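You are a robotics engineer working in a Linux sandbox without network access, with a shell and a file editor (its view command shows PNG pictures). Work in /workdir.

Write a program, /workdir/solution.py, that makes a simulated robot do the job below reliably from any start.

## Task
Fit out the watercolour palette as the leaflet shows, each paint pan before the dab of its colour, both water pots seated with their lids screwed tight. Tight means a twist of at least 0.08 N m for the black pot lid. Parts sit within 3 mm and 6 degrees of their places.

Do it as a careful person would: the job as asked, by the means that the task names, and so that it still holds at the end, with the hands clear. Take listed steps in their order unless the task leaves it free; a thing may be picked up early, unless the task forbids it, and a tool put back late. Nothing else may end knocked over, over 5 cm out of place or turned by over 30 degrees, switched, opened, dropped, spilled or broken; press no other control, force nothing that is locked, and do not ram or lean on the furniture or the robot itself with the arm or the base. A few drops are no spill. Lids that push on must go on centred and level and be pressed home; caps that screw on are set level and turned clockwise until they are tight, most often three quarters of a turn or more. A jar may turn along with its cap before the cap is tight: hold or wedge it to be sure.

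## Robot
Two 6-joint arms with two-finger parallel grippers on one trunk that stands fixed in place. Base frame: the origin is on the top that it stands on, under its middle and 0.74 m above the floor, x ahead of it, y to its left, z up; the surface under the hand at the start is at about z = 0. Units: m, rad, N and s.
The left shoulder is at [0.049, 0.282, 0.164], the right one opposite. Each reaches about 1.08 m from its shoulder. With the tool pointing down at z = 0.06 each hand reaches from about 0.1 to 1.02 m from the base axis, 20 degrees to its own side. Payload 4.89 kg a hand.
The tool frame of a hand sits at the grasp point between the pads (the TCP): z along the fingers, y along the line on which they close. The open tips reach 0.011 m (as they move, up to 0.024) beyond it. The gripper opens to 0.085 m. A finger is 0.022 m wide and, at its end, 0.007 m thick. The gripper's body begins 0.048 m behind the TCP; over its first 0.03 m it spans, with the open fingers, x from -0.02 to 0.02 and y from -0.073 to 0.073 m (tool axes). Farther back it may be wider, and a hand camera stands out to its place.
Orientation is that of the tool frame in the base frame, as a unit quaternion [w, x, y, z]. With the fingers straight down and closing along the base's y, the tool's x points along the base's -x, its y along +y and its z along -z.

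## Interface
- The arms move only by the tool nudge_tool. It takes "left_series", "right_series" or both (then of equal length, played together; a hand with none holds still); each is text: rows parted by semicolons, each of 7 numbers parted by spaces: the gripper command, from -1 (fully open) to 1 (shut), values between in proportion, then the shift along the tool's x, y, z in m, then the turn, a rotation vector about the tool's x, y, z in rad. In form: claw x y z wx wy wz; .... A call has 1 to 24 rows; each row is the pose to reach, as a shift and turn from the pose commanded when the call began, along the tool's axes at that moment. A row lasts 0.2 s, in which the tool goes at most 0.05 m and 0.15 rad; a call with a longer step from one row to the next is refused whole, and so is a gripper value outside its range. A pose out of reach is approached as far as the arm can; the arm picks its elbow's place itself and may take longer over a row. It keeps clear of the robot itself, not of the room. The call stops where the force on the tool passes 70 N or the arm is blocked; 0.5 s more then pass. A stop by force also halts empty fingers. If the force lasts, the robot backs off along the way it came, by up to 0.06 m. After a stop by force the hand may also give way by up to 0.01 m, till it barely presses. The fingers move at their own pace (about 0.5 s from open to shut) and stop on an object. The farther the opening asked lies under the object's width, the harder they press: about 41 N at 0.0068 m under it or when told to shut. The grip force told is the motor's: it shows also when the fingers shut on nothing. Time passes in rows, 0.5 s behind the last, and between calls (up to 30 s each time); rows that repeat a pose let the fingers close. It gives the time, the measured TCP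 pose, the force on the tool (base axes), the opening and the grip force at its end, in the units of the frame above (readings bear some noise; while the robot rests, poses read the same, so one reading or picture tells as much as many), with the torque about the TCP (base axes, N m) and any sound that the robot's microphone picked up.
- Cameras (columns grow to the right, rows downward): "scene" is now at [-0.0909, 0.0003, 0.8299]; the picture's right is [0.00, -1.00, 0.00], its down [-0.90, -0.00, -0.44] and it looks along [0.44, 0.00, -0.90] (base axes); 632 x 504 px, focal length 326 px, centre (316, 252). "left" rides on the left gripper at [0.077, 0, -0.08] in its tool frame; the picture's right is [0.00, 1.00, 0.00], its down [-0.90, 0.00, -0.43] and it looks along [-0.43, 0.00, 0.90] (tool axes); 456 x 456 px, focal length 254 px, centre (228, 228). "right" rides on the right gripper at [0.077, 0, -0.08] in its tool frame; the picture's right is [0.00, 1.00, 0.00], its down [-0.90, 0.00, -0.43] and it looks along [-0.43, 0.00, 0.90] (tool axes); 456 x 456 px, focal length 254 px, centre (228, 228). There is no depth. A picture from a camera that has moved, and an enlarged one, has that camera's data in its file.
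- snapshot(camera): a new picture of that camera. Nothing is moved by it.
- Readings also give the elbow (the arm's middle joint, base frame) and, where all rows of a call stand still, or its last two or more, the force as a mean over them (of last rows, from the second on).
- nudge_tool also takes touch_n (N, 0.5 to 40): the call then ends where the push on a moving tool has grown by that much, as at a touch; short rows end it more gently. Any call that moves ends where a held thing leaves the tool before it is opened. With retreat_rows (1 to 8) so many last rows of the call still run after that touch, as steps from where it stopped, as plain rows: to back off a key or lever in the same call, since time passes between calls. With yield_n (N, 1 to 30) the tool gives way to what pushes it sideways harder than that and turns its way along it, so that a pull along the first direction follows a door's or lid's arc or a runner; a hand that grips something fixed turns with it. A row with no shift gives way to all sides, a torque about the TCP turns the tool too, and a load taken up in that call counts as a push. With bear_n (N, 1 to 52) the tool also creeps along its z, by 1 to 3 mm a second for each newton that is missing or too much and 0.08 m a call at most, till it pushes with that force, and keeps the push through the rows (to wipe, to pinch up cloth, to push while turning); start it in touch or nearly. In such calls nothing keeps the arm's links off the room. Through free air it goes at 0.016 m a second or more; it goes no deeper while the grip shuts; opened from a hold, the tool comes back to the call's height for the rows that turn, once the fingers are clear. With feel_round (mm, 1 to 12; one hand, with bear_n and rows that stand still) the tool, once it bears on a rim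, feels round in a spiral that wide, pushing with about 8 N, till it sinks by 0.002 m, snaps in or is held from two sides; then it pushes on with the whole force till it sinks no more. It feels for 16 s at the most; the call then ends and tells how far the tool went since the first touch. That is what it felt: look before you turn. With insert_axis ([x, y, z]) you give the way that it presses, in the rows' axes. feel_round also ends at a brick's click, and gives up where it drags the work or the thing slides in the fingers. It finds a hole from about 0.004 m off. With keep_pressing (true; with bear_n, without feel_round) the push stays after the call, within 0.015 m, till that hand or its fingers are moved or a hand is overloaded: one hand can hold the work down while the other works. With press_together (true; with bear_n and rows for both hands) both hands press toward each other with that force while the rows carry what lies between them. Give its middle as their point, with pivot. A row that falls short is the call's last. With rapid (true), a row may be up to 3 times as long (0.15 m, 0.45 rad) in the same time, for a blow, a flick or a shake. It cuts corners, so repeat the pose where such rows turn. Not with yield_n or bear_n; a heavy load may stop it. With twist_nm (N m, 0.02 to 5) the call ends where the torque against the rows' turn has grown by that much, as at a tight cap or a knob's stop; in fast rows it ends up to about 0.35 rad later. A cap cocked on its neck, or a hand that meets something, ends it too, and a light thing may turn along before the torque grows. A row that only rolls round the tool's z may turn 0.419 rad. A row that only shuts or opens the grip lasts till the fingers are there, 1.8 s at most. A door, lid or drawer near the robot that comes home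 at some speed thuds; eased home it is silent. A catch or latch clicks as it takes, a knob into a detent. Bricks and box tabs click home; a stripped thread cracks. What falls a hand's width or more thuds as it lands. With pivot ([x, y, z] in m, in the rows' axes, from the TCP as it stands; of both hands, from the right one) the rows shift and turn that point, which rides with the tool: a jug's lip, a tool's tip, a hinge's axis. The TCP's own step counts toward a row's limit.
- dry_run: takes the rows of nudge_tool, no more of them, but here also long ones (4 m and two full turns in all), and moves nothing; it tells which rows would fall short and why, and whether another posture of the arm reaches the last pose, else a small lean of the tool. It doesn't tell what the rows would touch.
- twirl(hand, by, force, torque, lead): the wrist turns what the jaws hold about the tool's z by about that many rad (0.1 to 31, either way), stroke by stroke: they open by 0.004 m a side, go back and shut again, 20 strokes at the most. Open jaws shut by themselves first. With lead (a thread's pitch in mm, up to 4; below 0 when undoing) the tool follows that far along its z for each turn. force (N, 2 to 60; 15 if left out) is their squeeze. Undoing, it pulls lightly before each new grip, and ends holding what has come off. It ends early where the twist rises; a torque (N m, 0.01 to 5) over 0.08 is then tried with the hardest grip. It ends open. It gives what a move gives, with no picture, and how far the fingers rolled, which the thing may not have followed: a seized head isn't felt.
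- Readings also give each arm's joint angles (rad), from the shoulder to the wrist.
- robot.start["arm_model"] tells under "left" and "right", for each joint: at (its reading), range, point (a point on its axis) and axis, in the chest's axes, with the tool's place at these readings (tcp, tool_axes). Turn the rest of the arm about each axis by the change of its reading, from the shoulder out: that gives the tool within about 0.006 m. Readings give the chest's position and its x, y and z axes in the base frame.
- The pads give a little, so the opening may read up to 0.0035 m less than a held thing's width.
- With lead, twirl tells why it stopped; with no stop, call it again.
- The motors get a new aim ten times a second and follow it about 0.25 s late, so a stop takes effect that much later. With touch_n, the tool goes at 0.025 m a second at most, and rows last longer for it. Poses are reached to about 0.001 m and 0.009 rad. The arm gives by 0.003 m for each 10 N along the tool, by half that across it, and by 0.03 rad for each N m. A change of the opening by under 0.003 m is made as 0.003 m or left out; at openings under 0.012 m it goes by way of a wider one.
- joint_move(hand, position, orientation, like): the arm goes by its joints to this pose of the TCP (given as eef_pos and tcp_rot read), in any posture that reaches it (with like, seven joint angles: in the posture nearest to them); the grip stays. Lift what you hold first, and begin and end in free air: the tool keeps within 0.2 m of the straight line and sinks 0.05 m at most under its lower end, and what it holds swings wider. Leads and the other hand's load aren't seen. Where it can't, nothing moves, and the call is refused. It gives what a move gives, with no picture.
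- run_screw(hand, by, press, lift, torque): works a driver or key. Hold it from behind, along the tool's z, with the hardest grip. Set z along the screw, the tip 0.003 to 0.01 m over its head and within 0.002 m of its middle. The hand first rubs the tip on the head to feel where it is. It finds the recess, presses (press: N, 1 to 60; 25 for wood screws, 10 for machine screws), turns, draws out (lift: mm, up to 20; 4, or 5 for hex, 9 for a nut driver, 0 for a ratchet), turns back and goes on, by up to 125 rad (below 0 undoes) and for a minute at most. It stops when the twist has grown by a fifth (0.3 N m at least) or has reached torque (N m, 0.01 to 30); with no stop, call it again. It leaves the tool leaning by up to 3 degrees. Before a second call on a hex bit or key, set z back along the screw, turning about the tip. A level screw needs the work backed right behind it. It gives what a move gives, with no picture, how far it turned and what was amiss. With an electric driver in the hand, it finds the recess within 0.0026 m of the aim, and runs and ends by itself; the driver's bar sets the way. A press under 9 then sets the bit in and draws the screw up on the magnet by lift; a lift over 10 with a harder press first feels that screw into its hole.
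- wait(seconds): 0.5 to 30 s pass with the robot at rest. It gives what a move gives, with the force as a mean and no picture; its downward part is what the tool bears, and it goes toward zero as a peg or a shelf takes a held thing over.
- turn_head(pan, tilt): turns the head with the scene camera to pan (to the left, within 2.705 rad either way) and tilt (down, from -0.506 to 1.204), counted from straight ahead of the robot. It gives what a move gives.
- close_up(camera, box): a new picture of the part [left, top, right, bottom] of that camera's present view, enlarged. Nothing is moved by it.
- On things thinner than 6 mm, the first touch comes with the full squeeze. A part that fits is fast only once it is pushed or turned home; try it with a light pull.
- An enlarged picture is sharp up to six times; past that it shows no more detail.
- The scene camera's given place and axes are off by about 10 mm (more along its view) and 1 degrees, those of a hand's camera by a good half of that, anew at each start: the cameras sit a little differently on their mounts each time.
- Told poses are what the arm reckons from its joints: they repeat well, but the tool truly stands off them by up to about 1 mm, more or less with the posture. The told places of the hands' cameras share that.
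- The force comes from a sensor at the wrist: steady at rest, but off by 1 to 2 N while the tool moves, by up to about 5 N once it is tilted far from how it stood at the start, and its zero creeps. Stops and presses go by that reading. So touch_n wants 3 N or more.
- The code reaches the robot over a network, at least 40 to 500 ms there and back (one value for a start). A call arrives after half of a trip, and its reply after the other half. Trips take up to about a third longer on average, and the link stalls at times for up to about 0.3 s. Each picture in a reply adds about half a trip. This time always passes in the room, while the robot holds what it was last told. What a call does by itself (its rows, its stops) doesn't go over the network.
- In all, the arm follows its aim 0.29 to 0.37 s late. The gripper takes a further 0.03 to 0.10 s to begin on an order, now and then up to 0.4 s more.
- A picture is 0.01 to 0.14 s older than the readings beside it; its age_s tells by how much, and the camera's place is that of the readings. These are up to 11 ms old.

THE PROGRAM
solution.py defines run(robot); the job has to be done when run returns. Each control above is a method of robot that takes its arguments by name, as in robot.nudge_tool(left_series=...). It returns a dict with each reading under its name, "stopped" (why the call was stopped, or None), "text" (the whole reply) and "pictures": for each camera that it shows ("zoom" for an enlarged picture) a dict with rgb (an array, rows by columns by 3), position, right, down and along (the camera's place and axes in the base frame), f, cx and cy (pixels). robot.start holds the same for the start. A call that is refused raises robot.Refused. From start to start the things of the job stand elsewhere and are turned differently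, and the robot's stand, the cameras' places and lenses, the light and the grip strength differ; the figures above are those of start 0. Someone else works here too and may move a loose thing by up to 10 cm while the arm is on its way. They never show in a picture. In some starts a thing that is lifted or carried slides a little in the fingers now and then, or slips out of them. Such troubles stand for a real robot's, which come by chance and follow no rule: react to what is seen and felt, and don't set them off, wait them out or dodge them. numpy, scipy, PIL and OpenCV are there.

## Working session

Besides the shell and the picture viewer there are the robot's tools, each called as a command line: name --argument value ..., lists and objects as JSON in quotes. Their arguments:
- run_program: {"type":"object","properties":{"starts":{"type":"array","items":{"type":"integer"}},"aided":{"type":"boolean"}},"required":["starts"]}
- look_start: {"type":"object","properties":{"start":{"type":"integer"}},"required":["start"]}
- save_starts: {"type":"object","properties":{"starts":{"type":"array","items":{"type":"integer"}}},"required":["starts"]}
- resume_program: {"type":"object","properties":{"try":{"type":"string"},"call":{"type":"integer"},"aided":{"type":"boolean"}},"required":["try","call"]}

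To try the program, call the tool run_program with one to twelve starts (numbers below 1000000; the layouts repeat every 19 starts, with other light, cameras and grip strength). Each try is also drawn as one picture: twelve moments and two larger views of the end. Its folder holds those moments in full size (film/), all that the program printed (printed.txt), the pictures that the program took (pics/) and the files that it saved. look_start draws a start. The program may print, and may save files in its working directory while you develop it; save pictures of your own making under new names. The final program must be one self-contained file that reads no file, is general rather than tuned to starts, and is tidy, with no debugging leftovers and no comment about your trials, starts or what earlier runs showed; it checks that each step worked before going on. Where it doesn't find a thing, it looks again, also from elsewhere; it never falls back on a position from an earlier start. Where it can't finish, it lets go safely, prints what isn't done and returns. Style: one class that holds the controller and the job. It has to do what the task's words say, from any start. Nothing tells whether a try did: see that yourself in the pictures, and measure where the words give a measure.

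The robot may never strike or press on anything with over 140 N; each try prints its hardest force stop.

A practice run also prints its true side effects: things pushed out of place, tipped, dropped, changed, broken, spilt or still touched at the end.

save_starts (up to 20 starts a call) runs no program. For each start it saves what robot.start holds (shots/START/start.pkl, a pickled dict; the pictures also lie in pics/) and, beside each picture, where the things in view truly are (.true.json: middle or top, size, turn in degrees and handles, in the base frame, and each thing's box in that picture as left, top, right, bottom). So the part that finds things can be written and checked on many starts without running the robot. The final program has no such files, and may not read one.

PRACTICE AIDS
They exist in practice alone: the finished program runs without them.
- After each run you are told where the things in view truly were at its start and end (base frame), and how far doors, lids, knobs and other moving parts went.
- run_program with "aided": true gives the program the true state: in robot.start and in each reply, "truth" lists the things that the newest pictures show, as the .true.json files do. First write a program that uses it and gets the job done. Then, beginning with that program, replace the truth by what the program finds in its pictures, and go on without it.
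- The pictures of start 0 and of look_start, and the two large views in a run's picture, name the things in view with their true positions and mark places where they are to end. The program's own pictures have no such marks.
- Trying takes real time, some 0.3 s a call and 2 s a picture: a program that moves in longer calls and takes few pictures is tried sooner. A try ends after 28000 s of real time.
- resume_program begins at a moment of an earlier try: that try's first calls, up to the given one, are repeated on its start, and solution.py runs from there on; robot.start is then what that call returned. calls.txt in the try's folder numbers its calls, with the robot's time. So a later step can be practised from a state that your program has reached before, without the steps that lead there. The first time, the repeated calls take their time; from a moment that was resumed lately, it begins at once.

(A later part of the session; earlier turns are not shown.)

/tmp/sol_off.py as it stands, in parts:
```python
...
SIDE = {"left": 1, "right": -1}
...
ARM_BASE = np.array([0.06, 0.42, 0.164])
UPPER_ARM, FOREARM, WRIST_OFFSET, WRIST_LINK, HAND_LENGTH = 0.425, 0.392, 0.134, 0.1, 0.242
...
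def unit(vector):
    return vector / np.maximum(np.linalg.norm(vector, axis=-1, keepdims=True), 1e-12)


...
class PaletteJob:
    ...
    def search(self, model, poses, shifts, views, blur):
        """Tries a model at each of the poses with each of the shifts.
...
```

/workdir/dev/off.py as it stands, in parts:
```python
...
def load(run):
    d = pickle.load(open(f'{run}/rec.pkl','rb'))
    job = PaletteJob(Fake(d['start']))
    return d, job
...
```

run_program --starts '[0]' --aided true

```text
start 0: the program ran to its end; ended at 166 s after 1205 calls; force stops 0; side effects: none; picture: runs/015_start0/film.png
truly, at the start (base frame, m): studio palette middle [0.296, -0.021, 0.018], turned -174.0 degrees; yellow paint pan middle [0.353, 0.374, 0.017], turned -118.0 degrees; orange paint pan middle [0.455, 0.185, 0.017], turned 30.0 degrees; red paint pan middle [0.281, 0.209, 0.017], turned 8.0 degrees; pink paint pan middle [0.425, 0.276, 0.017], turned 28.0 degrees; purple paint pan middle [0.246, 0.387, 0.017], turned -178.0 degrees; blue paint pan middle [0.331, 0.221, 0.017], turned 43.0 degrees; teal paint pan middle [0.391, 0.204, 0.017], turned -132.0 degrees; green paint pan middle [0.194, 0.221, 0.017], turned -22.0 degrees; beige paint pan middle [0.513, 0.404, 0.011], turned 23.0 degrees; brown paint pan middle [0.357, 0.424, 0.017], turned -111.0 degrees; grey paint pan middle [0.199, 0.316, 0.017], turned -105.0 degrees; square water pot middle [0.474, -0.238, 0.028], turned -103.0 degrees; white mixing dish middle [0.49, -0.45, 0.018], turned -117.0 degrees; square water pot middle [0.473, -0.311, 0.028], turned 56.0 degrees; white mixing dish middle [0.365, -0.453, 0.018], turned -170.0 degrees
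truly, at the end (base frame, m): studio palette middle [0.296, -0.021, 0.018], turned -174.0 degrees; yellow paint pan middle [0.353, 0.374, 0.017], turned -118.0 degrees; orange paint pan middle [0.455, 0.185, 0.017], turned 30.0 degrees; red paint pan middle [0.281, 0.209, 0.017], turned 8.0 degrees; pink paint pan middle [0.425, 0.276, 0.017], turned 28.0 degrees; purple paint pan middle [0.246, 0.387, 0.017], turned -178.0 degrees; blue paint pan middle [0.331, 0.221, 0.017], turned 43.0 degrees; teal paint pan middle [0.391, 0.204, 0.017], turned -132.0 degrees; green paint pan middle [0.194, 0.221, 0.017], turned -22.0 degrees; beige paint pan middle [0.513, 0.404, 0.011], turned 23.0 degrees; brown paint pan middle [0.357, 0.424, 0.017], turned -111.0 degrees; square water pot middle [0.474, -0.238, 0.028], turned -103.0 degrees; white mixing dish middle [0.49, -0.45, 0.018], turned -117.0 degrees; square water pot middle [0.473, -0.311, 0.028], turned 56.0 degrees; white mixing dish middle [0.365, -0.453, 0.018], turned -170.0 degrees; red watercolour brush middle [0.238, -0.316, 0.023], turned -90.0 degrees
1200
```

```bash
cd /workdir; cat > dev/a1.py <<'E'
exec(open('/workdir/dev/off.py').read())
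import re, collections
D=pickle.load(open('/workdir/runs/015_start0/dry.pkl','rb'))
def skel(hand, poses):
    side, across, axis = SIDE[hand], poses[..., :3, 0], poses[..., :3, 2]
    base=ARM_BASE * (1, side, 1)
    wrist = poses[..., :3, 3] - HAND_LENGTH * axis - base
    distance = np.hypot(wrist[..., 0], wrist[..., 1])
    heading = np.arctan2(wrist[..., 1], wrist[..., 0]) + side * np.arcsin(WRIST_OFFSET / np.maximum(distance, WRIST_OFFSET))
    ahead = np.stack([np.cos(heading), np.sin(heading), 0 * heading], -1)
    inner = side*np.cross(ahead, Z)
    link = unit(np.cross(axis, np.cross(Z, ahead)))
    joint = wrist - WRIST_LINK * link
    r=(joint*ahead).sum(-1); z=joint[...,2]
    bend = np.arccos(np.clip((r ** 2 + z ** 2 - UPPER_ARM ** 2 - FOREARM ** 2) / (2 * UPPER_ARM * FOREARM),-1,1))
    lift=np.arctan2(r,z)-np.arctan2(FOREARM*np.sin(bend),UPPER_ARM+FOREARM*np.cos(bend))
    up=np.sin(lift)[...,None]*ahead+np.cos(lift)[...,None]*Z
    roll = np.arctan2((np.cross(link, across) * axis).sum(-1), -(link * across).sum(-1))
    return SimpleNamespace(base=base,heading=heading,ahead=ahead,inner=inner,link=link,joint=joint+base,wrist=wrist+base,bend=bend,lift=lift,up=up,roll=roll,distance=distance,axis=axis)
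def seg(p,a,b):
    t=np.clip(((p-a)*(b-a)).sum(-1)/((b-a)**2).sum(-1),0,1); return np.linalg.norm(p-a-t[...,None]*(b-a),axis=-1)
def segseg(a,b,c,d):
    return np.min([seg(a+t*(b-a),c,d) for t in np.linspace(0,1,13)],axis=0)
def caps(hand,poses):
    S=skel(hand,poses); b=S.base; E=b+0.425*S.up; W1=S.joint-0.134*S.inner
    fixed=dict(col=(b-0.1*Z,b+0.02*Z,0.06),sh=(b+0.038*S.inner,b+0.158*S.inner,0.06),ua=(b+0.138*S.inner,b+0.138*S.inner+0.4*S.up,0.05),
       fa=(E+0.007*S.inner,W1+0.007*S.inner,0.038))
    mov=dict(fa=fixed['fa'],w1=(W1-0.013*S.inner,W1+0.127*S.inner,0.04),w2=(S.joint-0.01*S.link,S.joint+0.11*S.link,0.04),w3=(S.wrist-0.02*S.axis,S.wrist+0.06*S.axis,0.04))
    return S,fixed,mov
rows=[]; why=collections.Counter()
for hand,op,P,text in D:
    m=re.search(r'\(row (\d+): ([^;]*);',text)
    k=int(m[1])-1 if m else None; why[(m and m[2], k is not None and k<3)]+=1
    rows.append((hand,op,P,k,m and m[2]))
if __name__=='__main__':
    print(why)
    for hand,op,P,k,w in rows[:60]:
        if k is None or k<3: continue
        S,F,M=caps(hand,P[k-1:k+1])
        d={f'{a}-{b}':(segseg(*M[a][:2],*F[b][:2])-M[a][2]-F[b][2]) for a in M for b in F if not(a=='fa' and b in('fa','ua')) and not (b=='fa' and a in ('w1','w2'))}
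        b=min(d,key=lambda q:d[q][1])
        print(w[:34],P[k][:3,3].round(3),'bend',S.bend.round(2),'roll',S.roll.round(2),'dist',S.distance.round(3),b,d[b].round(3))
E
python dev/a1.py
```

```text
Counter({("the arm would meet the robot's body", False): 1007, ('joint 6 at its end (1 is at the shoulder)', True): 66, ("the arm can't take that pose from this posture", False): 38, (None, False): 36, ('joint 6 at its end (1 is at the shoulder)', False): 24, ('the arm would meet the other arm', True): 22, ("the arm would meet the robot's body", True): 5, ('the arm would meet the other arm', False): 2})
the arm would meet the robot's bod [0.268 0.327 0.084] bend [2.63 2.65] roll [-1.74 -1.8 ] dist [0.251 0.238] w3-fa [0.081 0.081]
the arm would meet the robot's bod [0.222 0.363 0.176] bend [2.51 2.52] roll [-1.49 -1.57] dist [0.19  0.176] w3-fa [0.084 0.084]
the arm would meet the robot's bod [0.273 0.586 0.054] bend [2.75 2.78] roll [0.23 0.18] dist [0.245 0.231] w1-col [0.046 0.035]
the arm would meet the robot's bod [0.16  0.247 0.148] bend [2.39 2.41] roll [-1.96 -1.99] dist [0.305 0.293] w3-fa [0.082 0.082]
the arm would meet the other arm [0.107 0.045 0.068] bend [1.86 1.84] roll [0.02 0.04] dist [0.556 0.56 ] w3-fa [0.078 0.078]
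joint 6 at its end (1 is at the sh [ 0.068 -0.002  0.138] bend [2.13 2.13] roll [3.07 3.1 ] dist [0.447 0.446] w3-fa [0.083 0.083]
the arm would meet the robot's bod [0.222 0.221 0.084] bend [2.76 2.78] roll [2.48 2.45] dist [0.227 0.213] w1-col [0.042 0.032]
the arm would meet the robot's bod [0.204 0.42  0.088] bend [2.61 2.63] roll [0.53 0.49] dist [0.258 0.244] w3-fa [0.081 0.08 ]
the arm would meet the robot's bod [0.207 0.264 0.02 ] bend [2.78 2.81] roll [0.7  0.71] dist [0.281 0.27 ] w2-ua [0.04  0.029]
the arm would meet the robot's bod [0.173 0.448 0.298] bend [2.23 2.22] roll [1.89 1.59] dist [0.148 0.135] w3-fa [0.082 0.083]
the arm would meet the robot's bod [0.136 0.314 0.029] bend [2.6  2.63] roll [-1.62 -1.63] dist [0.309 0.296] w3-fa [0.071 0.071]
the arm would meet the robot's bod [0.19  0.359 0.097] bend [2.57 2.59] roll [-0.15 -0.19] dist [0.258 0.244] w3-fa [0.083 0.083]
the arm would meet the robot's bod [0.206 0.481 0.031] bend [2.76 2.79] roll [-2.76 -2.79] dist [0.243 0.23 ] w1-col [0.042 0.03 ]
the arm would meet the robot's bod [0.157 0.484 0.046] bend [2.68 2.71] roll [-0.19 -0.19] dist [0.279 0.267] w3-fa [0.066 0.066]
the arm would meet the robot's bod [0.358 0.419 0.083] bend [2.78 2.8 ] roll [1.63 1.59] dist [0.233 0.219] w1-col [0.037 0.026]
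the arm would meet the robot's bod [0.223 0.26  0.021] bend [2.77 2.8 ] roll [-0.46 -0.49] dist [0.258 0.244] w1-col [0.043 0.029]
the arm would meet the robot's bod [0.163 0.341 0.064] bend [2.71 2.73] roll [2.44 2.4 ] dist [0.232 0.218] w1-col [0.062 0.051]
the arm would meet the robot's bod [0.218 0.414 0.232] bend [2.35 2.35] roll [-0.68 -0.79] dist [0.176 0.163] w3-fa [0.084 0.084]
the arm would meet the robot's bod [0.2   0.387 0.139] bend [2.61 2.62] roll [-2.55 -2.62] dist [0.186 0.172] w3-fa [0.082 0.082]
the arm would meet the robot's bod [0.166 0.25  0.036] bend [2.75 2.78] roll [-1.08 -1.12] dist [0.243 0.229] w1-col [0.046 0.034]
the arm would meet the robot's bod [0.118 0.288 0.179] bend [2.51 2.51] roll [ 0.02 -0.12] dist [0.164 0.15 ] w3-fa [0.084 0.084]
the arm would meet the robot's bod [ 0.102 -0.021  0.022] bend [2.3  2.31] roll [2.73 2.75] dist [0.442 0.438] w3-fa [0.084 0.084]
the arm would meet the robot's bod [0.321 0.353 0.06 ] bend [2.77 2.8 ] roll [-1.8  -1.85] dist [0.235 0.221] w1-col [0.037 0.027]
the arm would meet the robot's bod [0.286 0.389 0.045] bend [2.79 2.82] roll [2.26 2.26] dist [0.264 0.252] w2-ua [0.034 0.023]
the arm would meet the robot's bod [0.189 0.167 0.016] bend [2.75 2.79] roll [1.41 1.37] dist [0.271 0.257] w2-ua [0.049 0.037]
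the arm would meet the robot's bod [0.167 0.203 0.068] bend [2.76 2.78] roll [-0.44 -0.49] dist [0.224 0.21 ] w1-col [0.041 0.033]
the arm would meet the robot's bod [0.273 0.502 0.035] bend [2.78 2.8 ] roll [1.01 0.98] dist [0.244 0.23 ] w1-col [0.038 0.026]
the arm would meet the robot's bod [0.218 0.276 0.028] bend [2.78 2.8 ] roll [-2.   -2.05] dist [0.239 0.225] w1-col [0.037 0.025]
the arm would meet the robot's bod [0.172 0.486 0.169] bend [2.64 2.64] roll [-2.85 -2.99] dist [0.149 0.138] w3-sh [0.091 0.081]
the arm would meet the robot's bod [0.145 0.239 0.055] bend [2.72 2.75] roll [-0.16 -0.19] dist [0.244 0.23 ] w1-col [0.057 0.046]
the arm would meet the robot's bod [0.167 0.376 0.059] bend [2.72 2.74] roll [-2.01 -2.06] dist [0.231 0.217] w1-col [0.059 0.048]
the arm would meet the robot's bod [0.218 0.422 0.053] bend [2.77 2.79] roll [-1.93 -1.96] dist [0.23  0.216] w1-col [0.04  0.029]
the arm would meet the robot's bod [0.223 0.017 0.039] bend [2.35 2.35] roll [2.53 2.57] dist [0.435 0.436] w3-fa [0.058 0.057]
the arm would meet the robot's bod [0.296 0.32  0.035] bend [2.78 2.81] roll [0.31 0.29] dist [0.259 0.246] w1-col [0.041 0.027]
the arm would meet the robot's bod [0.152 0.375 0.019] bend [2.76 2.79] roll [2.78 2.77] dist [0.256 0.243] w1-col [0.047 0.033]
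the arm would meet the robot's bod [0.279 0.552 0.048] bend [2.7  2.72] roll [-0.19 -0.24] dist [0.261 0.248] w1-col [0.069 0.06 ]
the arm would meet the robot's bod [ 0.031 -0.008  0.178] bend [2.18 2.18] roll [-0.9  -0.87] dist [0.41  0.408] w3-fa [0.083 0.083]
the arm would meet the robot's bod [0.256 0.562 0.036] bend [2.75 2.78] roll [0.15 0.11] dist [0.252 0.238] w1-col [0.048 0.035]
the arm would meet the robot's bod [0.172 0.329 0.082] bend [2.51 2.54] roll [1.17 1.14] dist [0.303 0.29 ] w3-fa [0.083 0.083]
the arm would meet the robot's bod [0.223 0.364 0.044] bend [2.6  2.63] roll [1.69 1.65] dist [0.289 0.278] w3-fa [0.083 0.083]
the arm would meet the robot's bod [ 0.046 -0.032  0.105] bend [2.34 2.35] roll [-0.06 -0.04] dist [0.402 0.396] w3-fa [0.084 0.084]
joint 6 at its end (1 is at the sh [0.182 0.497 0.08 ] bend [2.64 2.67] roll [-3.07 -3.11] dist [0.24  0.226] w1-col [0.087 0.077]
the arm would meet the robot's bod [0.072 0.035 0.025] bend [2.4  2.39] roll [0.6  0.63] dist [0.398 0.402] w3-fa [0.083 0.083]
the arm would meet the robot's bod [0.204 0.326 0.043] bend [2.77 2.79] roll [-1.05 -1.11] dist [0.223 0.209] w1-col [0.039 0.03 ]
the arm would meet the robot's bod [0.239 0.369 0.047] bend [2.76 2.79] roll [2.39 2.37] dist [0.243 0.229] w1-col [0.043 0.031]
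the arm would meet the robot's bod [0.294 0.36  0.064] bend [2.76 2.79] roll [0.22 0.2 ] dist [0.251 0.238] w1-col [0.045 0.033]
the arm would meet the robot's bod [0.237 0.54  0.039] bend [2.78 2.81] roll [0.69 0.68] dist [0.257 0.244] w1-col [0.039 0.026]
the arm would meet the robot's bod [0.282 0.473 0.092] bend [2.76 2.78] roll [-2.04 -2.04] dist [0.248 0.236] w1-col [0.046 0.036]
the arm would meet the robot's bod [0.116 0.319 0.026] bend [2.75 2.78] roll [-0.55 -0.59] dist [0.241 0.228] w1-col [0.049 0.036]
the arm would meet the robot's bod [0.271 0.384 0.057] bend [2.75 2.77] roll [-0.35 -0.4 ] dist [0.232 0.218] w1-col [0.048 0.038]
the arm would meet the robot's bod [0.205 0.283 0.094] bend [2.67 2.68] roll [-0.8  -0.87] dist [0.219 0.205] w1-col [0.077 0.071]
the arm would meet the robot's bod [0.214 0.344 0.099] bend [2.41 2.44] roll [2.01 1.99] dist [0.336 0.324] w3-fa [0.084 0.084]
```

```bash
cd /workdir; cat > dev/a2.py <<'E'
__name__='x'; exec(open('/workdir/dev/a1.py').read())
good=[];bad=[]
for hand,op,P,k,w in rows:
    if k is not None and k<4: continue
    m = (lambda T: T) if hand=='left' else (lambda T: np.diag([1,-1,1,1])@T@np.diag([1,-1,1,1]))
    P=np.array([m(T) for T in P])
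    if k is None: good.append((op,P[-1])); continue
    good.append((op,P[k-1]))
    if 'body' in w: bad.append((op,P[k]))
print(len(good),len(bad))
def prep(L):
    op=np.array([o for o,_ in L]); P=np.array([p for _,p in L]); S,F,M=caps('left',P)
    b=np.broadcast_to(S.base,S.up.shape)
    F={k:(np.broadcast_to(v[0],b.shape),np.broadcast_to(v[1],b.shape),v[2]) for k,v in F.items()}
    d={f'{a}-{c}':(segseg(*M[a][:2],*F[c][:2])-M[a][2]-F[c][2]) for a in M for c in F if not(a=='fa' and c in('fa','ua')) and not (c=='fa' and a in ('w1','w2'))}
    return op,P,S,F,M,d
G,B=prep(good),prep(bad)
names='m cx cz cr bz br fy fz fr ky kz kr mx mr baser baseh'.split()
x0=np.array([0.035,0.077,-0.09,0.035,-0.09,0.04,0.005,0.0,0.015,0.05,-0.05,0.025,0.0,0.04,0.075,0.05])
def f(x,Q,detail=False):
    op,P,S,F,M,d=Q; p=dict(zip(names,x)); o=np.zeros(len(op)); d=dict(d); F=dict(F)
    b=F['col'][0]*(1,1,0)
    F['mast']=(b*0+(p['mx'],0,0),b*0+(p['mx'],0,0.9),p['mr']); F['base']=(b-0.1*Z,b+p['baseh']*Z,p['baser'])
    for a in ('w1','w2','w3'): d[a+'-mast']=segseg(*M[a][:2],*F['mast'][:2])-M[a][2]-p['mr']
    sph=dict(cam=(np.c_[o+p['cx'],o,o+p['cz']],p['cr']),body=(np.c_[o,o,o+p['bz']],p['br']),b2=(np.c_[o,o,o-0.14],0.04))
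    for s in (1,-1):
        sph[f'fin{s}']=(np.c_[o,s*(op/2+p['fy']),o+p['fz']],p['fr']); sph[f'kn{s}']=(np.c_[o,s*(p['ky']+(op-0.085)*0.3),o+p['kz']],p['kr'])
    for a,(c,r) in sph.items():
        w=np.einsum('nij,nj->ni',P[:,:3,:3],c)+P[:,:3,3]
        for n,(u,v,rr) in F.items(): d[f'{a}-{n}']=seg(w,u,v)-r-rr
    A=np.array(list(d.values()))-p['m']
    return (A.min(0),np.array(list(d))[A.argmin(0)]) if detail else A.min(0)
def res(x): return np.r_[np.minimum(f(x,G),0)/0.002,np.maximum(f(x,B),0)/0.002,(x-x0)/0.03]
r=least_squares(res,x0,x_scale=0.01,loss='soft_l1',max_nfev=40)
print(dict(zip(names,r.x.round(4))))
g,gn=f(r.x,G,1); b,bn=f(r.x,B,1)
print('good pct',np.percentile(g,[0,1,5,50]).round(4),'bad',np.percentile(b,[50,90,95,99,100]).round(4))
print(collections.Counter(bn))
print('over-cautious',collections.Counter(gn[g<-0.004]))
for i in np.flatnonzero(b>0.005): print(bn[i],b[i].round(3),B[0][i],B[1][i][:3,3].round(3),B[1][i][:3,2].round(2),B[1][i][:3,0].round(2),B[2].bend[i].round(2),B[2].roll[i].round(2),B[2].distance[i].round(3))
print('cant take:',[ (skel(h,P[k]).distance.round(3),skel(h,P[k]).bend.round(2),skel(h,P[k]).lift.round(2)) for h,op,P,k,w in rows if w and "can't" in w][:40])
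E
time python dev/a2.py
```

```text
1105 1005
{'m': np.float64(0.0351), 'cx': np.float64(0.0489), 'cz': np.float64(-0.109), 'cr': np.float64(0.0286), 'bz': np.float64(-0.0354), 'br': np.float64(0.0293), 'fy': np.float64(-0.0016), 'fz': np.float64(0.0157), 'fr': np.float64(0.0007), 'ky': np.float64(0.0356), 'kz': np.float64(-0.0588), 'kr': np.float64(0.0294), 'mx': np.float64(0.0628), 'mr': np.float64(-0.0509), 'baser': np.float64(0.0695), 'baseh': np.float64(0.0415)}
good pct [-0.0263 -0.019  -0.0097  0.0072] bad [-0.0056  0.0048  0.0171  0.0449  0.0486]
Counter({np.str_('w1-col'): 302, np.str_('cam-sh'): 133, np.str_('kn-1-sh'): 122, np.str_('kn1-sh'): 65, np.str_('w2-mast'): 39, np.str_('w2-ua'): 36, np.str_('fin-1-sh'): 35, np.str_('fin1-sh'): 35, np.str_('kn1-mast'): 33, np.str_('kn-1-mast'): 27, np.str_('fin1-base'): 24, np.str_('fin-1-base'): 21, np.str_('body-mast'): 21, np.str_('b2-mast'): 19, np.str_('fin-1-col'): 14, np.str_('w3-fa'): 12, np.str_('w3-mast'): 10, np.str_('fin1-col'): 10, np.str_('body-sh'): 9, np.str_('cam-mast'): 8, np.str_('fin-1-ua'): 6, np.str_('fin1-ua'): 4, np.str_('cam-fa'): 4, np.str_('w1-mast'): 4, np.str_('kn1-col'): 4, np.str_('w2-sh'): 3, np.str_('kn-1-col'): 1, np.str_('fin1-mast'): 1, np.str_('body-col'): 1, np.str_('b2-fa'): 1, np.str_('body-base'): 1})
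over-cautious Counter({np.str_('w2-mast'): 25, np.str_('kn-1-sh'): 16, np.str_('cam-sh'): 13, np.str_('b2-mast'): 10, np.str_('w3-mast'): 10, np.str_('kn1-sh'): 9, np.str_('fin1-sh'): 5, np.str_('body-sh'): 4, np.str_('fin1-base'): 4, np.str_('fin1-col'): 4, np.str_('body-mast'): 3, np.str_('kn1-mast'): 3, np.str_('w1-mast'): 3, np.str_('fin-1-sh'): 3, np.str_('fin1-ua'): 2, np.str_('cam-fa'): 2, np.str_('kn-1-mast'): 2, np.str_('fin-1-col'): 2, np.str_('fin-1-base'): 2, np.str_('cam-mast'): 1, np.str_('body-col'): 1, np.str_('fin-1-ua'): 1})
fin1-sh 0.025 0.041 [0.173 0.448 0.298] [-0.09  0.17 -0.98] [ 0.98 -0.17 -0.12] 2.22 1.59 0.135
w2-mast 0.006 0.041 [ 0.102 -0.021  0.022] [-0.   -0.02 -1.  ] [ 0.02 -1.    0.02] 2.31 2.75 0.438
cam-sh 0.006 0.041 [0.145 0.239 0.055] [ 0.01  0.14 -0.99] [-0.71  0.7   0.09] 2.75 -0.19 0.23
kn-1-mast 0.014 0.041 [0.047 0.049 0.069] [-0.63  0.08 -0.77] [-0.69  0.39  0.6 ] 2.29 0.34 0.414
kn1-mast 0.015 0.041 [0.032 0.03  0.098] [-0.13 -0.26 -0.96] [ 0.89  0.4  -0.23] 2.53 -1.54 0.327
w2-ua 0.033 0.041 [0.054 0.059 0.027] [-0.4  -0.32 -0.86] [-0.39  0.91 -0.16] 2.7 -0.43 0.297
kn-1-mast 0.015 0.041 [0.074 0.031 0.048] [-0.05 -0.25 -0.97] [-0.8   0.59 -0.11] 2.59 0.44 0.329
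kn1-mast 0.006 0.041 [ 0.044 -0.003  0.288] [ 0.01  0.16 -0.99] [-0.99  0.1   0.  ] 1.79 1.22 0.462
kn1-mast 0.013 0.041 [0.021 0.024 0.17 ] [-0.55 -0.06 -0.83] [ 0.07  0.99 -0.11] 2.23 -0.77 0.393
b2-mast 0.025 0.041 [0.048 0.048 0.022] [-0.18 -0.   -0.98] [ 0.29  0.96 -0.05] 2.47 -0.76 0.373
fin1-sh 0.016 0.041 [0.17  0.384 0.291] [-0.04 -0.   -1.  ] [-0.72  0.7   0.03] 2.17 -2.05 0.125
cam-sh 0.006 0.041 [0.288 0.432 0.081] [ 0.03 -0.06 -1.  ] [-0.65 -0.76  0.02] 2.71 0.1 0.223
b2-mast 0.009 0.041 [0.111 0.033 0.118] [ 0.36 -0.   -0.93] [-0.91 -0.21 -0.35] 2.36 1.51 0.388
kn-1-mast 0.019 0.041 [0.03  0.032 0.085] [ 0.01 -0.02 -1.  ] [-0.99 -0.15 -0.01] 2.38 1.45 0.385
cam-fa 0.011 0.041 [0.082 0.041 0.078] [ 0.59 -0.14 -0.79] [0.67 0.64 0.39] 2.5 -1.02 0.367
fin1-sh 0.024 0.041 [0.258 0.391 0.283] [ 0.26 -0.04 -0.97] [-0.93 -0.29 -0.23] 2.25 -0.93 0.137
kn1-mast 0.039 0.041 [0.023 0.023 0.273] [ 0.16 -0.22 -0.96] [-0.34  0.9  -0.26] 2.14 0.19 0.354
kn-1-mast 0.018 0.041 [0.022 0.023 0.121] [-0.01 -0.15 -0.99] [-0.29 -0.95  0.15] 2.4 2.57 0.362
w3-fa 0.049 0.041 [0.186 0.387 0.332] [-0.06 -0.11 -0.99] [-0.96 -0.27  0.09] 2.05 -0.92 0.142
fin1-sh 0.039 0.041 [0.218 0.423 0.302] [ 0.01 -0.09 -1.  ] [-0.1  -0.99  0.08] 2.16 0.3 0.158
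kn1-mast 0.006 0.041 [ 0.056 -0.004  0.082] [-0.37  0.49 -0.79] [-0.76 -0.65 -0.05] 1.88 1.84 0.549
body-mast 0.039 0.041 [ 0.046 -0.05   0.055] [-0.52  0.05 -0.85] [ 0.2  -0.96 -0.18] 2.11 2.81 0.495
w3-fa 0.045 0.041 [0.321 0.488 0.336] [ 0.4   0.14 -0.9 ] [ 0.63 -0.76  0.16] 2.24 1.21 0.167
kn-1-mast 0.024 0.041 [0.044 0.052 0.084] [ 0.05 -0.08 -1.  ] [-0.9  -0.43 -0.01] 2.47 1.7 0.351
w3-mast 0.007 0.041 [0.161 0.031 0.086] [ 0.6   0.01 -0.8 ] [-0.19 -0.97 -0.16] 2.42 2.61 0.394
fin-1-sh 0.045 0.041 [0.253 0.513 0.248] [ 0.15  0.03 -0.99] [-0.87 -0.47 -0.14] 2.35 -0.85 0.179
fin1-sh 0.008 0.041 [0.217 0.435 0.265] [-0.02 -0.19 -0.98] [-0.22 -0.96  0.19] 2.24 0.11 0.174
kn1-mast 0.018 0.041 [0.062 0.027 0.034] [ 0.03 -0.19 -0.98] [ 0.54  0.83 -0.14] 2.55 -0.95 0.347
fin-1-sh 0.008 0.041 [0.175 0.403 0.283] [-0.07  0.05 -1.  ] [-0.39 -0.92 -0.02] 2.21 -0.06 0.135
kn1-mast 0.02 0.041 [0.013 0.015 0.333] [ 0.03  0.02 -1.  ] [-0.14  0.99  0.02] 1.81 -0.06 0.414
body-sh 0.02 0.041 [0.218 0.518 0.229] [ 0.12  0.51 -0.85] [-0.08  0.86  0.5 ] 2.56 -2.9 0.132
w3-mast 0.006 0.041 [0.201 0.066 0.089] [ 0.7   0.18 -0.69] [-0.3   0.95 -0.06] 2.42 0.05 0.397
b2-mast 0.012 0.041 [0.048 0.029 0.099] [ 0.15  0.16 -0.98] [-0.83  0.55 -0.04] 2.23 0.8 0.432
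fin1-mast 0.028 0.041 [ 0.078 -0.017  0.058] [-0.46  0.56 -0.69] [-0.19 -0.82 -0.54] 1.77 2.57 0.586
w2-mast 0.005 0.041 [0.102 0.022 0.016] [ 0.08 -0.02 -1.  ] [-0.06  1.   -0.03] 2.44 -0.35 0.393
cam-mast 0.009 0.041 [ 0.064 -0.024  0.264] [ 0.4   0.17 -0.9 ] [0.44 0.83 0.35] 1.82 -0.59 0.493
kn1-mast 0.015 0.041 [ 0.017 -0.01   0.238] [ 0.05  0.09 -0.99] [-0.26  0.96  0.07] 1.93 0.08 0.455
kn1-mast 0.007 0.041 [ 0.109 -0.038  0.016] [ 0.1  -0.6  -0.79] [-0.36 -0.77  0.53] 2.64 2.35 0.315
cam-sh 0.006 0.041 [0.257 0.336 0.051] [-0.12 -0.07 -0.99] [-0.99 -0.01  0.12] 2.73 -0.3 0.235
fin1-sh 0.027 0.041 [0.189 0.4   0.302] [-0.   -0.01 -1.  ] [-0.27  0.96 -0.01] 2.14 -2.74 0.13
fin-1-col 0.033 0.041 [0.121 0.462 0.315] [-0.37  0.14 -0.92] [-0.82  0.41  0.4 ] 2.19 -1.57 0.152
kn1-mast 0.012 0.041 [0.029 0.013 0.266] [ 0.1   0.05 -0.99] [-0.37  0.93  0.01] 1.95 0.19 0.423
kn1-mast 0.009 0.041 [ 0.042 -0.014  0.242] [ 0.3  -0.29 -0.91] [-0.35  0.86 -0.38] 2.21 0.25 0.376
w3-fa 0.045 0.041 [0.319 0.496 0.214] [ 0.34 -0.01 -0.94] [-0.93  0.15 -0.34] 2.48 -1.32 0.194
fin-1-sh 0.026 0.041 [0.226 0.466 0.258] [ 0.01 -0.03 -1.  ] [-0.11  0.99 -0.04] 2.29 -2.67 0.173
w3-fa 0.049 0.041 [0.217 0.441 0.312] [ 0.   -0.07 -1.  ] [ 0.61 -0.79  0.06] 2.13 1.0 0.161
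w3-fa 0.048 0.041 [0.26  0.53  0.289] [ 0.13  0.19 -0.97] [-0.94 -0.28 -0.18] 2.29 -0.9 0.18
fin1-sh 0.015 0.041 [0.169 0.459 0.285] [-0.08  0.26 -0.96] [ 0.93 -0.33 -0.16] 2.28 1.38 0.131
kn-1-sh 0.048 0.041 [0.254 0.511 0.217] [ 0.1   0.07 -0.99] [-0.88 -0.46 -0.12] 2.43 -0.73 0.185
fin-1-sh 0.034 0.041 [0.26  0.424 0.276] [ 0.27  0.1  -0.96] [-0.73 -0.63 -0.27] 2.31 -0.48 0.137
w1-mast 0.024 0.041 [ 0.065 -0.021  0.103] [ 0.32  0.51 -0.8 ] [-0.2  -0.79 -0.58] 1.82 2.83 0.569
kn-1-mast 0.016 0.041 [0.032 0.03  0.08 ] [ 0.16  0.03 -0.99] [-0.29 -0.95 -0.07] 2.34 2.67 0.402
fin1-sh 0.044 0.041 [0.218 0.424 0.314] [ 0.02 -0.15 -0.99] [ 0.44 -0.89  0.14] 2.11 0.75 0.157
cam-sh 0.006 0.041 [0.216 0.521 0.141] [-0.07  0.09 -0.99] [-0.71 -0.71 -0.01] 2.62 -0.43 0.19
body-mast 0.006 0.041 [ 0.08  -0.005  0.06 ] [-0.07 -0.15 -0.99] [-0.94 -0.33  0.12] 2.41 1.48 0.39
fin-1-sh 0.017 0.041 [0.236 0.479 0.21 ] [-0.   -0.01 -1.  ] [-0.84  0.55 -0.01] 2.42 -1.72 0.187
kn-1-mast 0.029 0.041 [0.064 0.048 0.051] [-0.44 -0.08 -0.9 ] [-0.45  0.88  0.14] 2.45 -0.22 0.37
fin-1-sh 0.032 0.041 [0.233 0.487 0.236] [-0.01  0.   -1.  ] [-0.58  0.81  0.01] 2.35 -2.11 0.188
kn1-mast 0.03 0.041 [0.058 0.055 0.047] [-0.52  0.12 -0.84] [ 0.13 -0.97 -0.22] 2.32 2.61 0.414
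kn-1-sh 0.006 0.041 [0.23  0.396 0.042] [-0.27 -0.17 -0.95] [-0.36  0.93 -0.07] 2.73 -1.88 0.237
kn-1-mast 0.03 0.041 [0.042 0.037 0.08 ] [ 0.01 -0.13 -0.99] [-0.81  0.57 -0.08] 2.48 0.62 0.352
fin1-sh 0.029 0.041 [0.199 0.457 0.273] [-0.05  0.14 -0.99] [ 0.44 -0.89 -0.15] 2.29 0.93 0.152
body-mast 0.031 0.041 [0.046 0.032 0.073] [-0.08 -0.28 -0.96] [ 0.09  0.95 -0.29] 2.58 -0.53 0.321
w2-mast 0.015 0.041 [0.046 0.05  0.138] [-0.08  0.01 -1.  ] [-0.84 -0.54  0.06] 2.31 1.76 0.372
kn-1-mast 0.031 0.041 [0.032 0.03  0.081] [ 0.22 -0.1  -0.97] [-0.97 -0.09 -0.21] 2.43 1.48 0.374
kn1-mast 0.01 0.085 [ 0.096 -0.066  0.063] [-0.01 -0.65 -0.76] [-0.14 -0.75  0.64] 2.59 2.58 0.331
w2-mast 0.023 0.085 [ 0.058 -0.036  0.05 ] [-0.13  0.43 -0.89] [-0.58  0.7   0.43] 1.89 0.36 0.561
w3-fa 0.045 0.085 [0.314 0.513 0.284] [ 0.35  0.09 -0.93] [ 0.17 -0.98 -0.03] 2.32 0.56 0.184
b2-fa 0.015 0.085 [0.167 0.085 0.03 ] [ 0.77  0.08 -0.63] [-0.33 -0.79 -0.51] 2.56 2.34 0.363
cam-sh 0.006 0.085 [0.258 0.501 0.083] [-0.01 -0.2  -0.98] [-0.31 -0.93  0.19] 2.65 0.07 0.239
b2-mast 0.018 0.085 [ 0.073 -0.032  0.05 ] [-0.21 -0.13 -0.97] [-0.36  0.93 -0.05] 2.32 -0.1 0.425
w3-fa 0.046 0.085 [0.312 0.516 0.256] [ 0.44  0.39 -0.81] [-0.81  0.56 -0.16] 2.56 -1.64 0.147
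fin1-sh 0.01 0.085 [0.23  0.494 0.234] [-0.01  0.   -1.  ] [ 0.9  -0.43 -0.01] 2.36 1.49 0.188
w3-fa 0.049 0.085 [0.217 0.436 0.321] [ 0.01 -0.   -1.  ] [ 0.42 -0.91  0.01] 2.12 0.86 0.156
body-mast 0.008 0.085 [0.044 0.    0.132] [-0.39 -0.57 -0.72] [ 0.49 -0.8   0.36] 2.64 2.89 0.293
w2-mast 0.007 0.085 [0.133 0.074 0.021] [ 0.25  0.15 -0.96] [-0.83 -0.47 -0.29] 2.46 1.71 0.383
w3-fa 0.044 0.085 [0.337 0.484 0.283] [ 0.55  0.3  -0.78] [-0.57  0.82 -0.09] 2.51 -1.95 0.145
w3-fa 0.044 0.085 [0.113 0.392 0.342] [-0.3   0.05 -0.95] [-0.81  0.51  0.28] 2.05 -1.81 0.132
fin-1-sh 0.016 0.085 [0.222 0.512 0.206] [-0.07  0.06 -1.  ] [-0.81  0.58  0.09] 2.44 -1.79 0.195
kn-1-mast 0.016 0.06 [ 0.076 -0.071  0.06 ] [ 0.26 -0.23 -0.94] [0.96 0.1  0.24] 2.3 -1.74 0.437
w3-fa 0.049 0.06 [0.232 0.522 0.344] [ 0.05  0.19 -0.98] [ 0.7  -0.71 -0.1 ] 2.13 1.08 0.169
kn1-mast 0.02 0.06 [0.088 0.028 0.029] [ 0.25 -0.16 -0.95] [0.71 0.7  0.08] 2.54 -1.12 0.356
w2-mast 0.02 0.06 [0.064 0.048 0.062] [ 0.02 -0.02 -1.  ] [-0.01  1.   -0.02] 2.45 -0.36 0.366
cam-mast 0.006 0.06 [0.075 0.054 0.077] [-0.15  0.31 -0.94] [-0.95 -0.31  0.05] 2.19 1.46 0.445
fin1-sh 0.036 0.06 [0.236 0.48  0.249] [ 0.03 -0.01 -1.  ] [-0.06 -1.    0.01] 2.32 0.32 0.181
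w2-mast 0.015 0.06 [0.04  0.039 0.147] [ 0.05  0.02 -1.  ] [-0.6   0.8  -0.01] 2.27 0.38 0.388
cam-sh 0.006 0.06 [0.264 0.521 0.084] [ 0.05 -0.06 -1.  ] [-0.39 -0.92  0.03] 2.7 -0.01 0.224
kn-1-mast 0.023 0.06 [ 0.034 -0.027  0.235] [ 0.2   0.08 -0.98] [-0.05 -0.99 -0.09] 1.91 2.96 0.473
w2-mast 0.026 0.06 [0.166 0.089 0.016] [ 0.58  0.18 -0.79] [-0.7   0.6  -0.38] 2.51 0.71 0.377
cam-fa 0.006 0.06 [0.019 0.005 0.305] [ 0.68 -0.45 -0.57] [0.72 0.27 0.64] 2.27 -1.49 0.369
kn-1-mast 0.009 0.06 [ 0.014 -0.015  0.308] [-0.02 -0.08 -1.  ] [-0.   -1.    0.08] 1.89 2.91 0.417
w3-fa 0.045 0.06 [0.164 0.498 0.337] [-0.22  0.13 -0.97] [-0.01  0.99  0.13] 2.12 -2.81 0.164
body-mast 0.032 0.06 [0.058 0.036 0.089] [-0.02 -0.29 -0.96] [-0.09  0.96 -0.28] 2.58 -0.35 0.315
cam-sh 0.006 0.06 [0.207 0.228 0.071] [ 0.02 -0.11 -0.99] [-0.95  0.3  -0.05] 2.75 -0.11 0.218
body-mast 0.017 0.06 [0.067 0.013 0.079] [-0.27 -0.41 -0.87] [ 0.14  0.88 -0.46] 2.61 -0.83 0.317
fin1-sh 0.007 0.06 [0.19  0.41  0.275] [-0.08 -0.04 -1.  ] [ 0.06 -1.    0.04] 2.23 0.52 0.149
body-mast 0.04 0.06 [0.065 0.047 0.061] [-0.11 -0.18 -0.98] [ 0.04  0.98 -0.18] 2.56 -0.56 0.331
fin1-sh 0.009 0.06 [0.117 0.403 0.293] [-0.43 -0.18 -0.89] [ 0.15  0.95 -0.27] 2.18 -2.85 0.163
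kn-1-mast 0.017 0.06 [0.031 0.008 0.171] [ 0.2   0.18 -0.96] [-0.63 -0.73 -0.27] 2.04 2.32 0.461
kn1-mast 0.011 0.06 [0.045 0.051 0.06 ] [-0.4   0.13 -0.91] [ 0.84  0.44 -0.31] 2.32 -1.72 0.408
cant take: [(np.float64(0.126), np.float64(2.04), np.float64(-1.19)), (np.float64(0.127), np.float64(2.45), np.float64(-1.37)), (np.float64(0.123), np.float64(2.22), np.float64(-1.31)), (np.float64(0.124), np.float64(2.1), np.float64(-1.22)), (np.float64(0.128), np.float64(2.18), np.float64(-1.27)), (np.float64(0.129), np.float64(2.18), np.float64(-1.27)), (np.float64(0.126), np.float64(2.71), np.float64(-1.57)), (np.float64(0.12), np.float64(2.04), np.float64(-1.19)), (np.float64(0.125), np.float64(2.27), np.float64(-1.34)), (np.float64(0.121), np.float64(2.19), np.float64(-1.28)), (np.float64(0.12), np.float64(2.16), np.float64(-1.27)), (np.float64(0.125), np.float64(2.19), np.float64(-1.28)), (np.float64(0.129), np.float64(2.03), np.float64(-1.18)), (np.float64(0.124), np.float64(2.13), np.float64(-1.25)), (np.float64(0.132), np.float64(2.12), np.float64(-1.24)), (np.float64(0.123), np.float64(2.08), np.float64(-1.13)), (np.float64(0.13), np.float64(2.64), np.float64(-1.56)), (np.float64(0.125), np.float64(2.03), np.float64(-1.18)), (np.float64(0.13), np.float64(2.36), np.float64(-1.39)), (np.float64(0.119), np.float64(2.1), np.float64(-1.22)), (np.float64(0.124), np.float64(2.36), np.float64(-1.38)), (np.float64(0.128), np.float64(2.16), np.float64(-1.26)), (np.float64(0.127), np.float64(2.12), np.float64(-1.24)), (np.float64(0.125), np.float64(2.11), np.float64(-1.21)), (np.float64(0.125), np.float64(2.13), np.float64(-1.25)), (np.float64(0.13), np.float64(2.15), np.float64(-1.25)), (np.float64(0.122), np.float64(2.03), np.float64(-1.18)), (np.float64(0.127), np.float64(2.33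), np.float64(-1.36)), (np.float64(0.123), np.float64(2.1), np.float64(-1.23)), (np.float64(0.129), np.float64(2.21), np.float64(-1.29)), (np.float64(0.13), np.float64(2.08), np.float64(-1.2)), (np.float64(0.119), np.float64(2.17), np.float64(-1.27)), (np.float64(0.131), np.float64(2.41), np.float64(-1.42)), (np.float64(0.124), np.float64(2.14), np.float64(-1.25)), (np.float64(0.122), np.float64(2.36), np.float64(-1.35)), (np.float64(0.129), np.float64(2.4), np.float64(-1.34)), (np.float64(0.128), np.float64(2.27), np.float64(-1.32)), (np.float64(0.126), np.float64(2.2), np.float64(-1.3))]
real	0m12.073s
user	0m15.006s
sys	0m0.420s
```

```bash
cd /workdir; cat > dev/a2.py <<'E'
__name__='x'; exec(open('/workdir/dev/a1.py').read())
good=[];bad=[]
for hand,op,P,k,w in rows:
    if k is not None and k<4: continue
    m = (lambda T: T) if hand=='left' else (lambda T: np.diag([1,-1,1,1])@T@np.diag([1,-1,1,1]))
    P=np.array([m(T) for T in P]); j=-1 if k is None else k
    if skel('left',P[j]).distance<0.2: continue
    if k is None: good.append((op,P[-1])); continue
    good.append((op,P[k-1]))
    if 'body' in w: bad.append((op,P[k]))
def prep(L):
    op=np.array([o for o,_ in L]); P=np.array([p for _,p in L]); S,F,M=caps('left',P)
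    b=np.broadcast_to(S.base,S.up.shape)
    F={k:(np.broadcast_to(v[0],b.shape),np.broadcast_to(v[1],b.shape),v[2]) for k,v in F.items()}
    d={f'{a}-{c}':(segseg(*M[a][:2],*F[c][:2])-M[a][2]-F[c][2]) for a in M for c in F if not(a=='fa' and c in('fa','ua')) and not (c=='fa' and a in ('w1','w2'))}
    return op,P,S,F,M,d
nearmast=lambda e: abs(e[1][1,3])<0.13 and np.hypot(*e[1][:2,3])<0.27 and abs(np.arctan2(e[1][1,3],e[1][0,3]))<0.91
if len(sys.argv)>1:
  G,B=prep([e for e in good if not nearmast(e)]),prep([e for e in bad if not nearmast(e)])
  names='cx cy cz cr bz br fy fz fr ky kz kr ko baser baseh my mz mr'.split()
  x0=np.array([0.065,0.0,-0.1,0.03,-0.09,0.04,0.0,0.01,0.005,0.036,-0.058,0.03,0.3,0.07,0.045,0.01,-0.025,0.015])
  def f(x,Q,detail=False):
    op,P,S,F,M,d=Q; p=dict(zip(names,x)); o=np.zeros(len(op)); d=dict(d); F=dict(F)
    b=F['col'][0]*(1,1,0)
    F['base']=(b-0.1*Z,b+p['baseh']*Z,p['baser'])
    sph=dict(cam=(np.c_[o+p['cx'],o,o+p['cz']],p['cr']),body=(np.c_[o,o,o+p['bz']],p['br']),b2=(np.c_[o,o,o-0.14],0.04))
    for s in (1,-1):
        sph[f'fin{s}']=(np.c_[o,s*(op/2+p['fy']),o+p['fz']],p['fr']); sph[f'kn{s}']=(np.c_[o,s*(p['ky']+(op-0.085)*p['ko']),o+p['kz']],p['kr'])
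        sph[f'mid{s}']=(np.c_[o,s*(op/2+p['my']),o+p['mz']],p['mr'])
    for a,(c,r) in sph.items():
        w=np.einsum('nij,nj->ni',P[:,:3,:3],c)+P[:,:3,3]
        for n,(u,v,rr) in F.items(): d[f'{a}-{n}']=seg(w,u,v)-r-rr
    A=np.array(list(d.values()))-0.035
    return (A.min(0),np.array(list(d))[A.argmin(0)]) if detail else A.min(0)
  def res(x): return np.r_[np.minimum(f(x,G),0)/0.002,np.maximum(f(x,B),0)/0.002,(x-x0)/np.where(np.array(names)=='ko',0.5,0.02)]
  r=least_squares(res,x0,x_scale=0.01,loss='soft_l1',max_nfev=60)
  print({k:float(v) for k,v in zip(names,r.x.round(4))})
  g,gn=f(r.x,G,1); b,bn=f(r.x,B,1)
  print(len(g),'good pct',np.percentile(g,[0,1,5,50]).round(4),'bad',np.percentile(b,[50,90,95,99,100]).round(4))
  print({str(k):v for k,v in collections.Counter(bn).items()})
  print('over-cautious',{str(k):v for k,v in collections.Counter(gn[g<-0.004]).items()})
  for i in np.argsort(-b)[:10]: print(bn[i],b[i].round(3),B[0][i],B[1][i][:3,3].round(3),B[1][i][:3,2].round(2),B[1][i][:3,0].round(2),B[2].bend[i].round(2),B[2].roll[i].round(2),B[2].distance[i].round(3))
E
time python dev/a2.py 1
```

```text
{'cx': 0.0721, 'cy': 0.0, 'cz': -0.1065, 'cr': 0.0101, 'bz': -0.088, 'br': 0.0426, 'fy': 0.0022, 'fz': 0.0257, 'fr': -0.0149, 'ky': 0.0598, 'kz': -0.0623, 'kr': 0.0059, 'ko': 0.2701, 'baser': 0.0755, 'baseh': 0.0391, 'my': 0.0078, 'mz': 0.0004, 'mr': -0.0025}
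664 good pct [-0.0156 -0.0093 -0.0027  0.0079] bad [-0.0049  0.0009  0.0022  0.0051  0.0067]
{'kn-1-sh': 61, 'w1-col': 292, 'mid-1-sh': 5, 'cam-sh': 102, 'w2-ua': 35, 'mid-1-base': 11, 'body-sh': 20, 'fin1-base': 12, 'kn1-sh': 42, 'mid1-sh': 8, 'kn-1-col': 1, 'fin-1-base': 12, 'fin1-sh': 5, 'fin-1-sh': 6, 'fin1-col': 6, 'fin-1-col': 8, 'mid1-base': 12, 'fin-1-ua': 3, 'kn1-col': 2, 'w2-sh': 3, 'cam-fa': 2, 'mid1-col': 1, 'mid-1-col': 2}
over-cautious {'kn-1-sh': 5, 'cam-sh': 8, 'kn1-sh': 2, 'fin1-base': 4, 'cam-fa': 1, 'fin-1-sh': 1, 'mid-1-sh': 2, 'fin-1-base': 2, 'fin1-sh': 1, 'body-sh': 1, 'mid1-base': 1}
fin1-base 0.007 0.041 [0.145 0.341 0.071] [-0.22  0.75 -0.63] [-0.92  0.05  0.38] 2.58 0.59 0.295
kn-1-sh 0.006 0.06 [0.24  0.375 0.099] [-0.33 -0.25 -0.91] [-0.84  0.51  0.17] 2.56 -1.12 0.261
mid1-base 0.006 0.041 [0.155 0.331 0.068] [-0.03  0.6  -0.8 ] [-0.11 -0.79 -0.6 ] 2.68 2.19 0.256
kn1-sh 0.006 0.085 [0.23  0.447 0.064] [-0.33 -0.49 -0.81] [ 0.64 -0.75  0.19] 2.57 1.21 0.29
kn-1-sh 0.006 0.06 [0.189 0.404 0.091] [-0.5   0.02 -0.87] [-0.87  0.08  0.5 ] 2.61 -0.51 0.25
kn-1-sh 0.005 0.041 [0.23  0.396 0.042] [-0.27 -0.17 -0.95] [-0.36  0.93 -0.07] 2.73 -1.88 0.237
mid1-base 0.005 0.041 [0.138 0.334 0.042] [ 0.14  0.76 -0.64] [-0.95  0.29  0.14] 2.69 0.75 0.274
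cam-fa 0.005 0.041 [0.16  0.173 0.08 ] [ 0.51  0.68 -0.53] [0.65 0.1  0.75] 2.29 -1.08 0.412
fin1-base 0.005 0.041 [0.168 0.348 0.033] [-0.66  0.34 -0.67] [-0.1  -0.93 -0.37] 2.57 1.81 0.308
kn-1-sh 0.004 0.041 [0.226 0.308 0.081] [-0.01 -0.01 -1.  ] [-0.5   0.86 -0.  ] 2.74 -1.19 0.2
real	0m8.512s
user	0m13.190s
sys	0m0.190s
```

```bash
cd /workdir; cat > dev/a3.py <<'E'
import sys; sys.argv=sys.argv[:1]; exec(open('/workdir/dev/a2.py').read())
G,B=prep([e for e in good if nearmast(e)]),prep([e for e in bad if nearmast(e)])
names='x0 x1 mr pr ph px'.split(); x0=np.array([0.0,-0.06,0.03,0.05,0.01,0.0])
def f(x,Q,detail=False):
    op,P,S,F,M,d=Q; p=dict(zip(names,x)); o=np.zeros(len(op)); d=dict(d); F=dict(F); z=F['col'][0]*0
    F['mast']=(z+(p['x0'],0,0),z+(p['x1'],0,0.8),p['mr']); F['plate']=(z+(p['px'],0,-0.2),z+(p['px'],0,p['ph']),p['pr'])
    M=dict(M); M['ua']=F['ua']
    for a in M: d[a+'-mast']=segseg(*M[a][:2],*F['mast'][:2])-M[a][2]-p['mr']
    sph=dict(cam=(np.c_[o+.072,o,o-.1065],.01),body=(np.c_[o,o,o-.088],.0426),b2=(np.c_[o,o,o-0.14],0.04))
    for s in (1,-1):
        sph[f'fin{s}']=(np.c_[o,s*(op/2+.002),o+.0257],-.015); sph[f'kn{s}']=(np.c_[o,s*(.06+(op-0.085)*.27),o-.062],.006)
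        sph[f'mid{s}']=(np.c_[o,s*(op/2+.008),o],-.0025)
    for a,(c,r) in sph.items():
        w=np.einsum('nij,nj->ni',P[:,:3,:3],c)+P[:,:3,3]
        for n,(u,v,rr) in F.items(): d[f'{a}-{n}']=seg(w,u,v)-r-rr
    A=np.array(list(d.values()))-0.035
    return (A.min(0),np.array(list(d))[A.argmin(0)]) if detail else A.min(0)
def res(x): return np.r_[np.minimum(f(x,G),0)/0.002,np.maximum(f(x,B),0)/0.002,(x-x0)/0.03]
r=least_squares(res,x0,x_scale=0.01,loss='soft_l1',max_nfev=60)
print({k:float(v) for k,v in zip(names,r.x.round(4))})
g,gn=f(r.x,G,1); b,bn=f(r.x,B,1)
print(len(g),'good pct',np.percentile(g,[0,1,5,50]).round(4),'bad',np.percentile(b,[50,90,95,99,100]).round(4))
print({str(k):v for k,v in collections.Counter(bn).items()})
for i in np.argsort(-b)[:8]: print(bn[i],b[i].round(3),B[0][i],B[1][i][:3,3].round(3),B[1][i][:3,2].round(2),B[1][i][:3,0].round(2),B[2].bend[i].round(2),B[2].roll[i].round(2),B[2].distance[i].round(3))
for hand,op,P,k,w in rows:
    if w and 'other arm' in w and k>2: print(hand,P[k][:3,3],P[k][:3,2])
E
time python dev/a3.py
```

```text
{'x0': 0.0296, 'x1': -0.1759, 'mr': -0.0101, 'pr': 0.0386, 'ph': 0.0358, 'px': -0.0096}
186 good pct [-0.0147 -0.0106 -0.0067  0.0073] bad [-0.0042  0.004   0.0062  0.0083  0.0089]
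{'kn1-plate': 5, 'w3-mast': 8, 'mid-1-mast': 5, 'body-mast': 17, 'mid-1-plate': 22, 'fin-1-plate': 16, 'mid1-plate': 14, 'cam-mast': 20, 'fin1-mast': 1, 'fin-1-mast': 2, 'kn1-mast': 5, 'kn-1-mast': 15, 'w2-mast': 16, 'fin1-plate': 6, 'kn-1-plate': 4, 'body-plate': 5, 'cam-plate': 2, 'b2-mast': 1, 'mid1-mast': 2}
mid-1-mast 0.009 0.041 [0.021 0.024 0.17 ] [-0.55 -0.06 -0.83] [ 0.07  0.99 -0.11] 2.23 -0.77 0.393
fin-1-mast 0.009 0.041 [ 0.017 -0.011  0.184] [-0.52  0.24 -0.82] [-0.44  0.75  0.5 ] 1.91 0.09 0.496
fin-1-plate 0.008 0.041 [0.044 0.005 0.108] [-0.61 -0.1  -0.79] [ 0.68  0.45 -0.58] 2.29 -1.82 0.411
cam-mast 0.008 0.041 [ 0.044 -0.003  0.288] [ 0.01  0.16 -0.99] [-0.99  0.1   0.  ] 1.79 1.22 0.462
cam-mast 0.008 0.041 [0.023 0.022 0.288] [-0.11  0.09 -0.99] [-0.93 -0.37  0.07] 1.89 1.64 0.419
w2-mast 0.008 0.041 [ 0.157 -0.046  0.04 ] [ 0.45 -0.13 -0.89] [-0.89  0.02 -0.45] 2.33 1.17 0.435
fin-1-mast 0.007 0.041 [0.02  0.    0.181] [-0.6  -0.2  -0.77] [ 0.66  0.41 -0.62] 2.26 -1.78 0.387
mid-1-mast 0.006 0.041 [ 0.016 -0.012  0.242] [-0.19  0.23 -0.95] [0.64 0.77 0.06] 1.82 -0.99 0.488
left [0.107  0.0447 0.0681] [ 0.1361  0.7631 -0.6317]
left [ 0.1791 -0.1134  0.3437] [ 0.1727  0.6053 -0.7771]
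real	0m2.251s
user	0m2.344s
sys	0m0.054s
```

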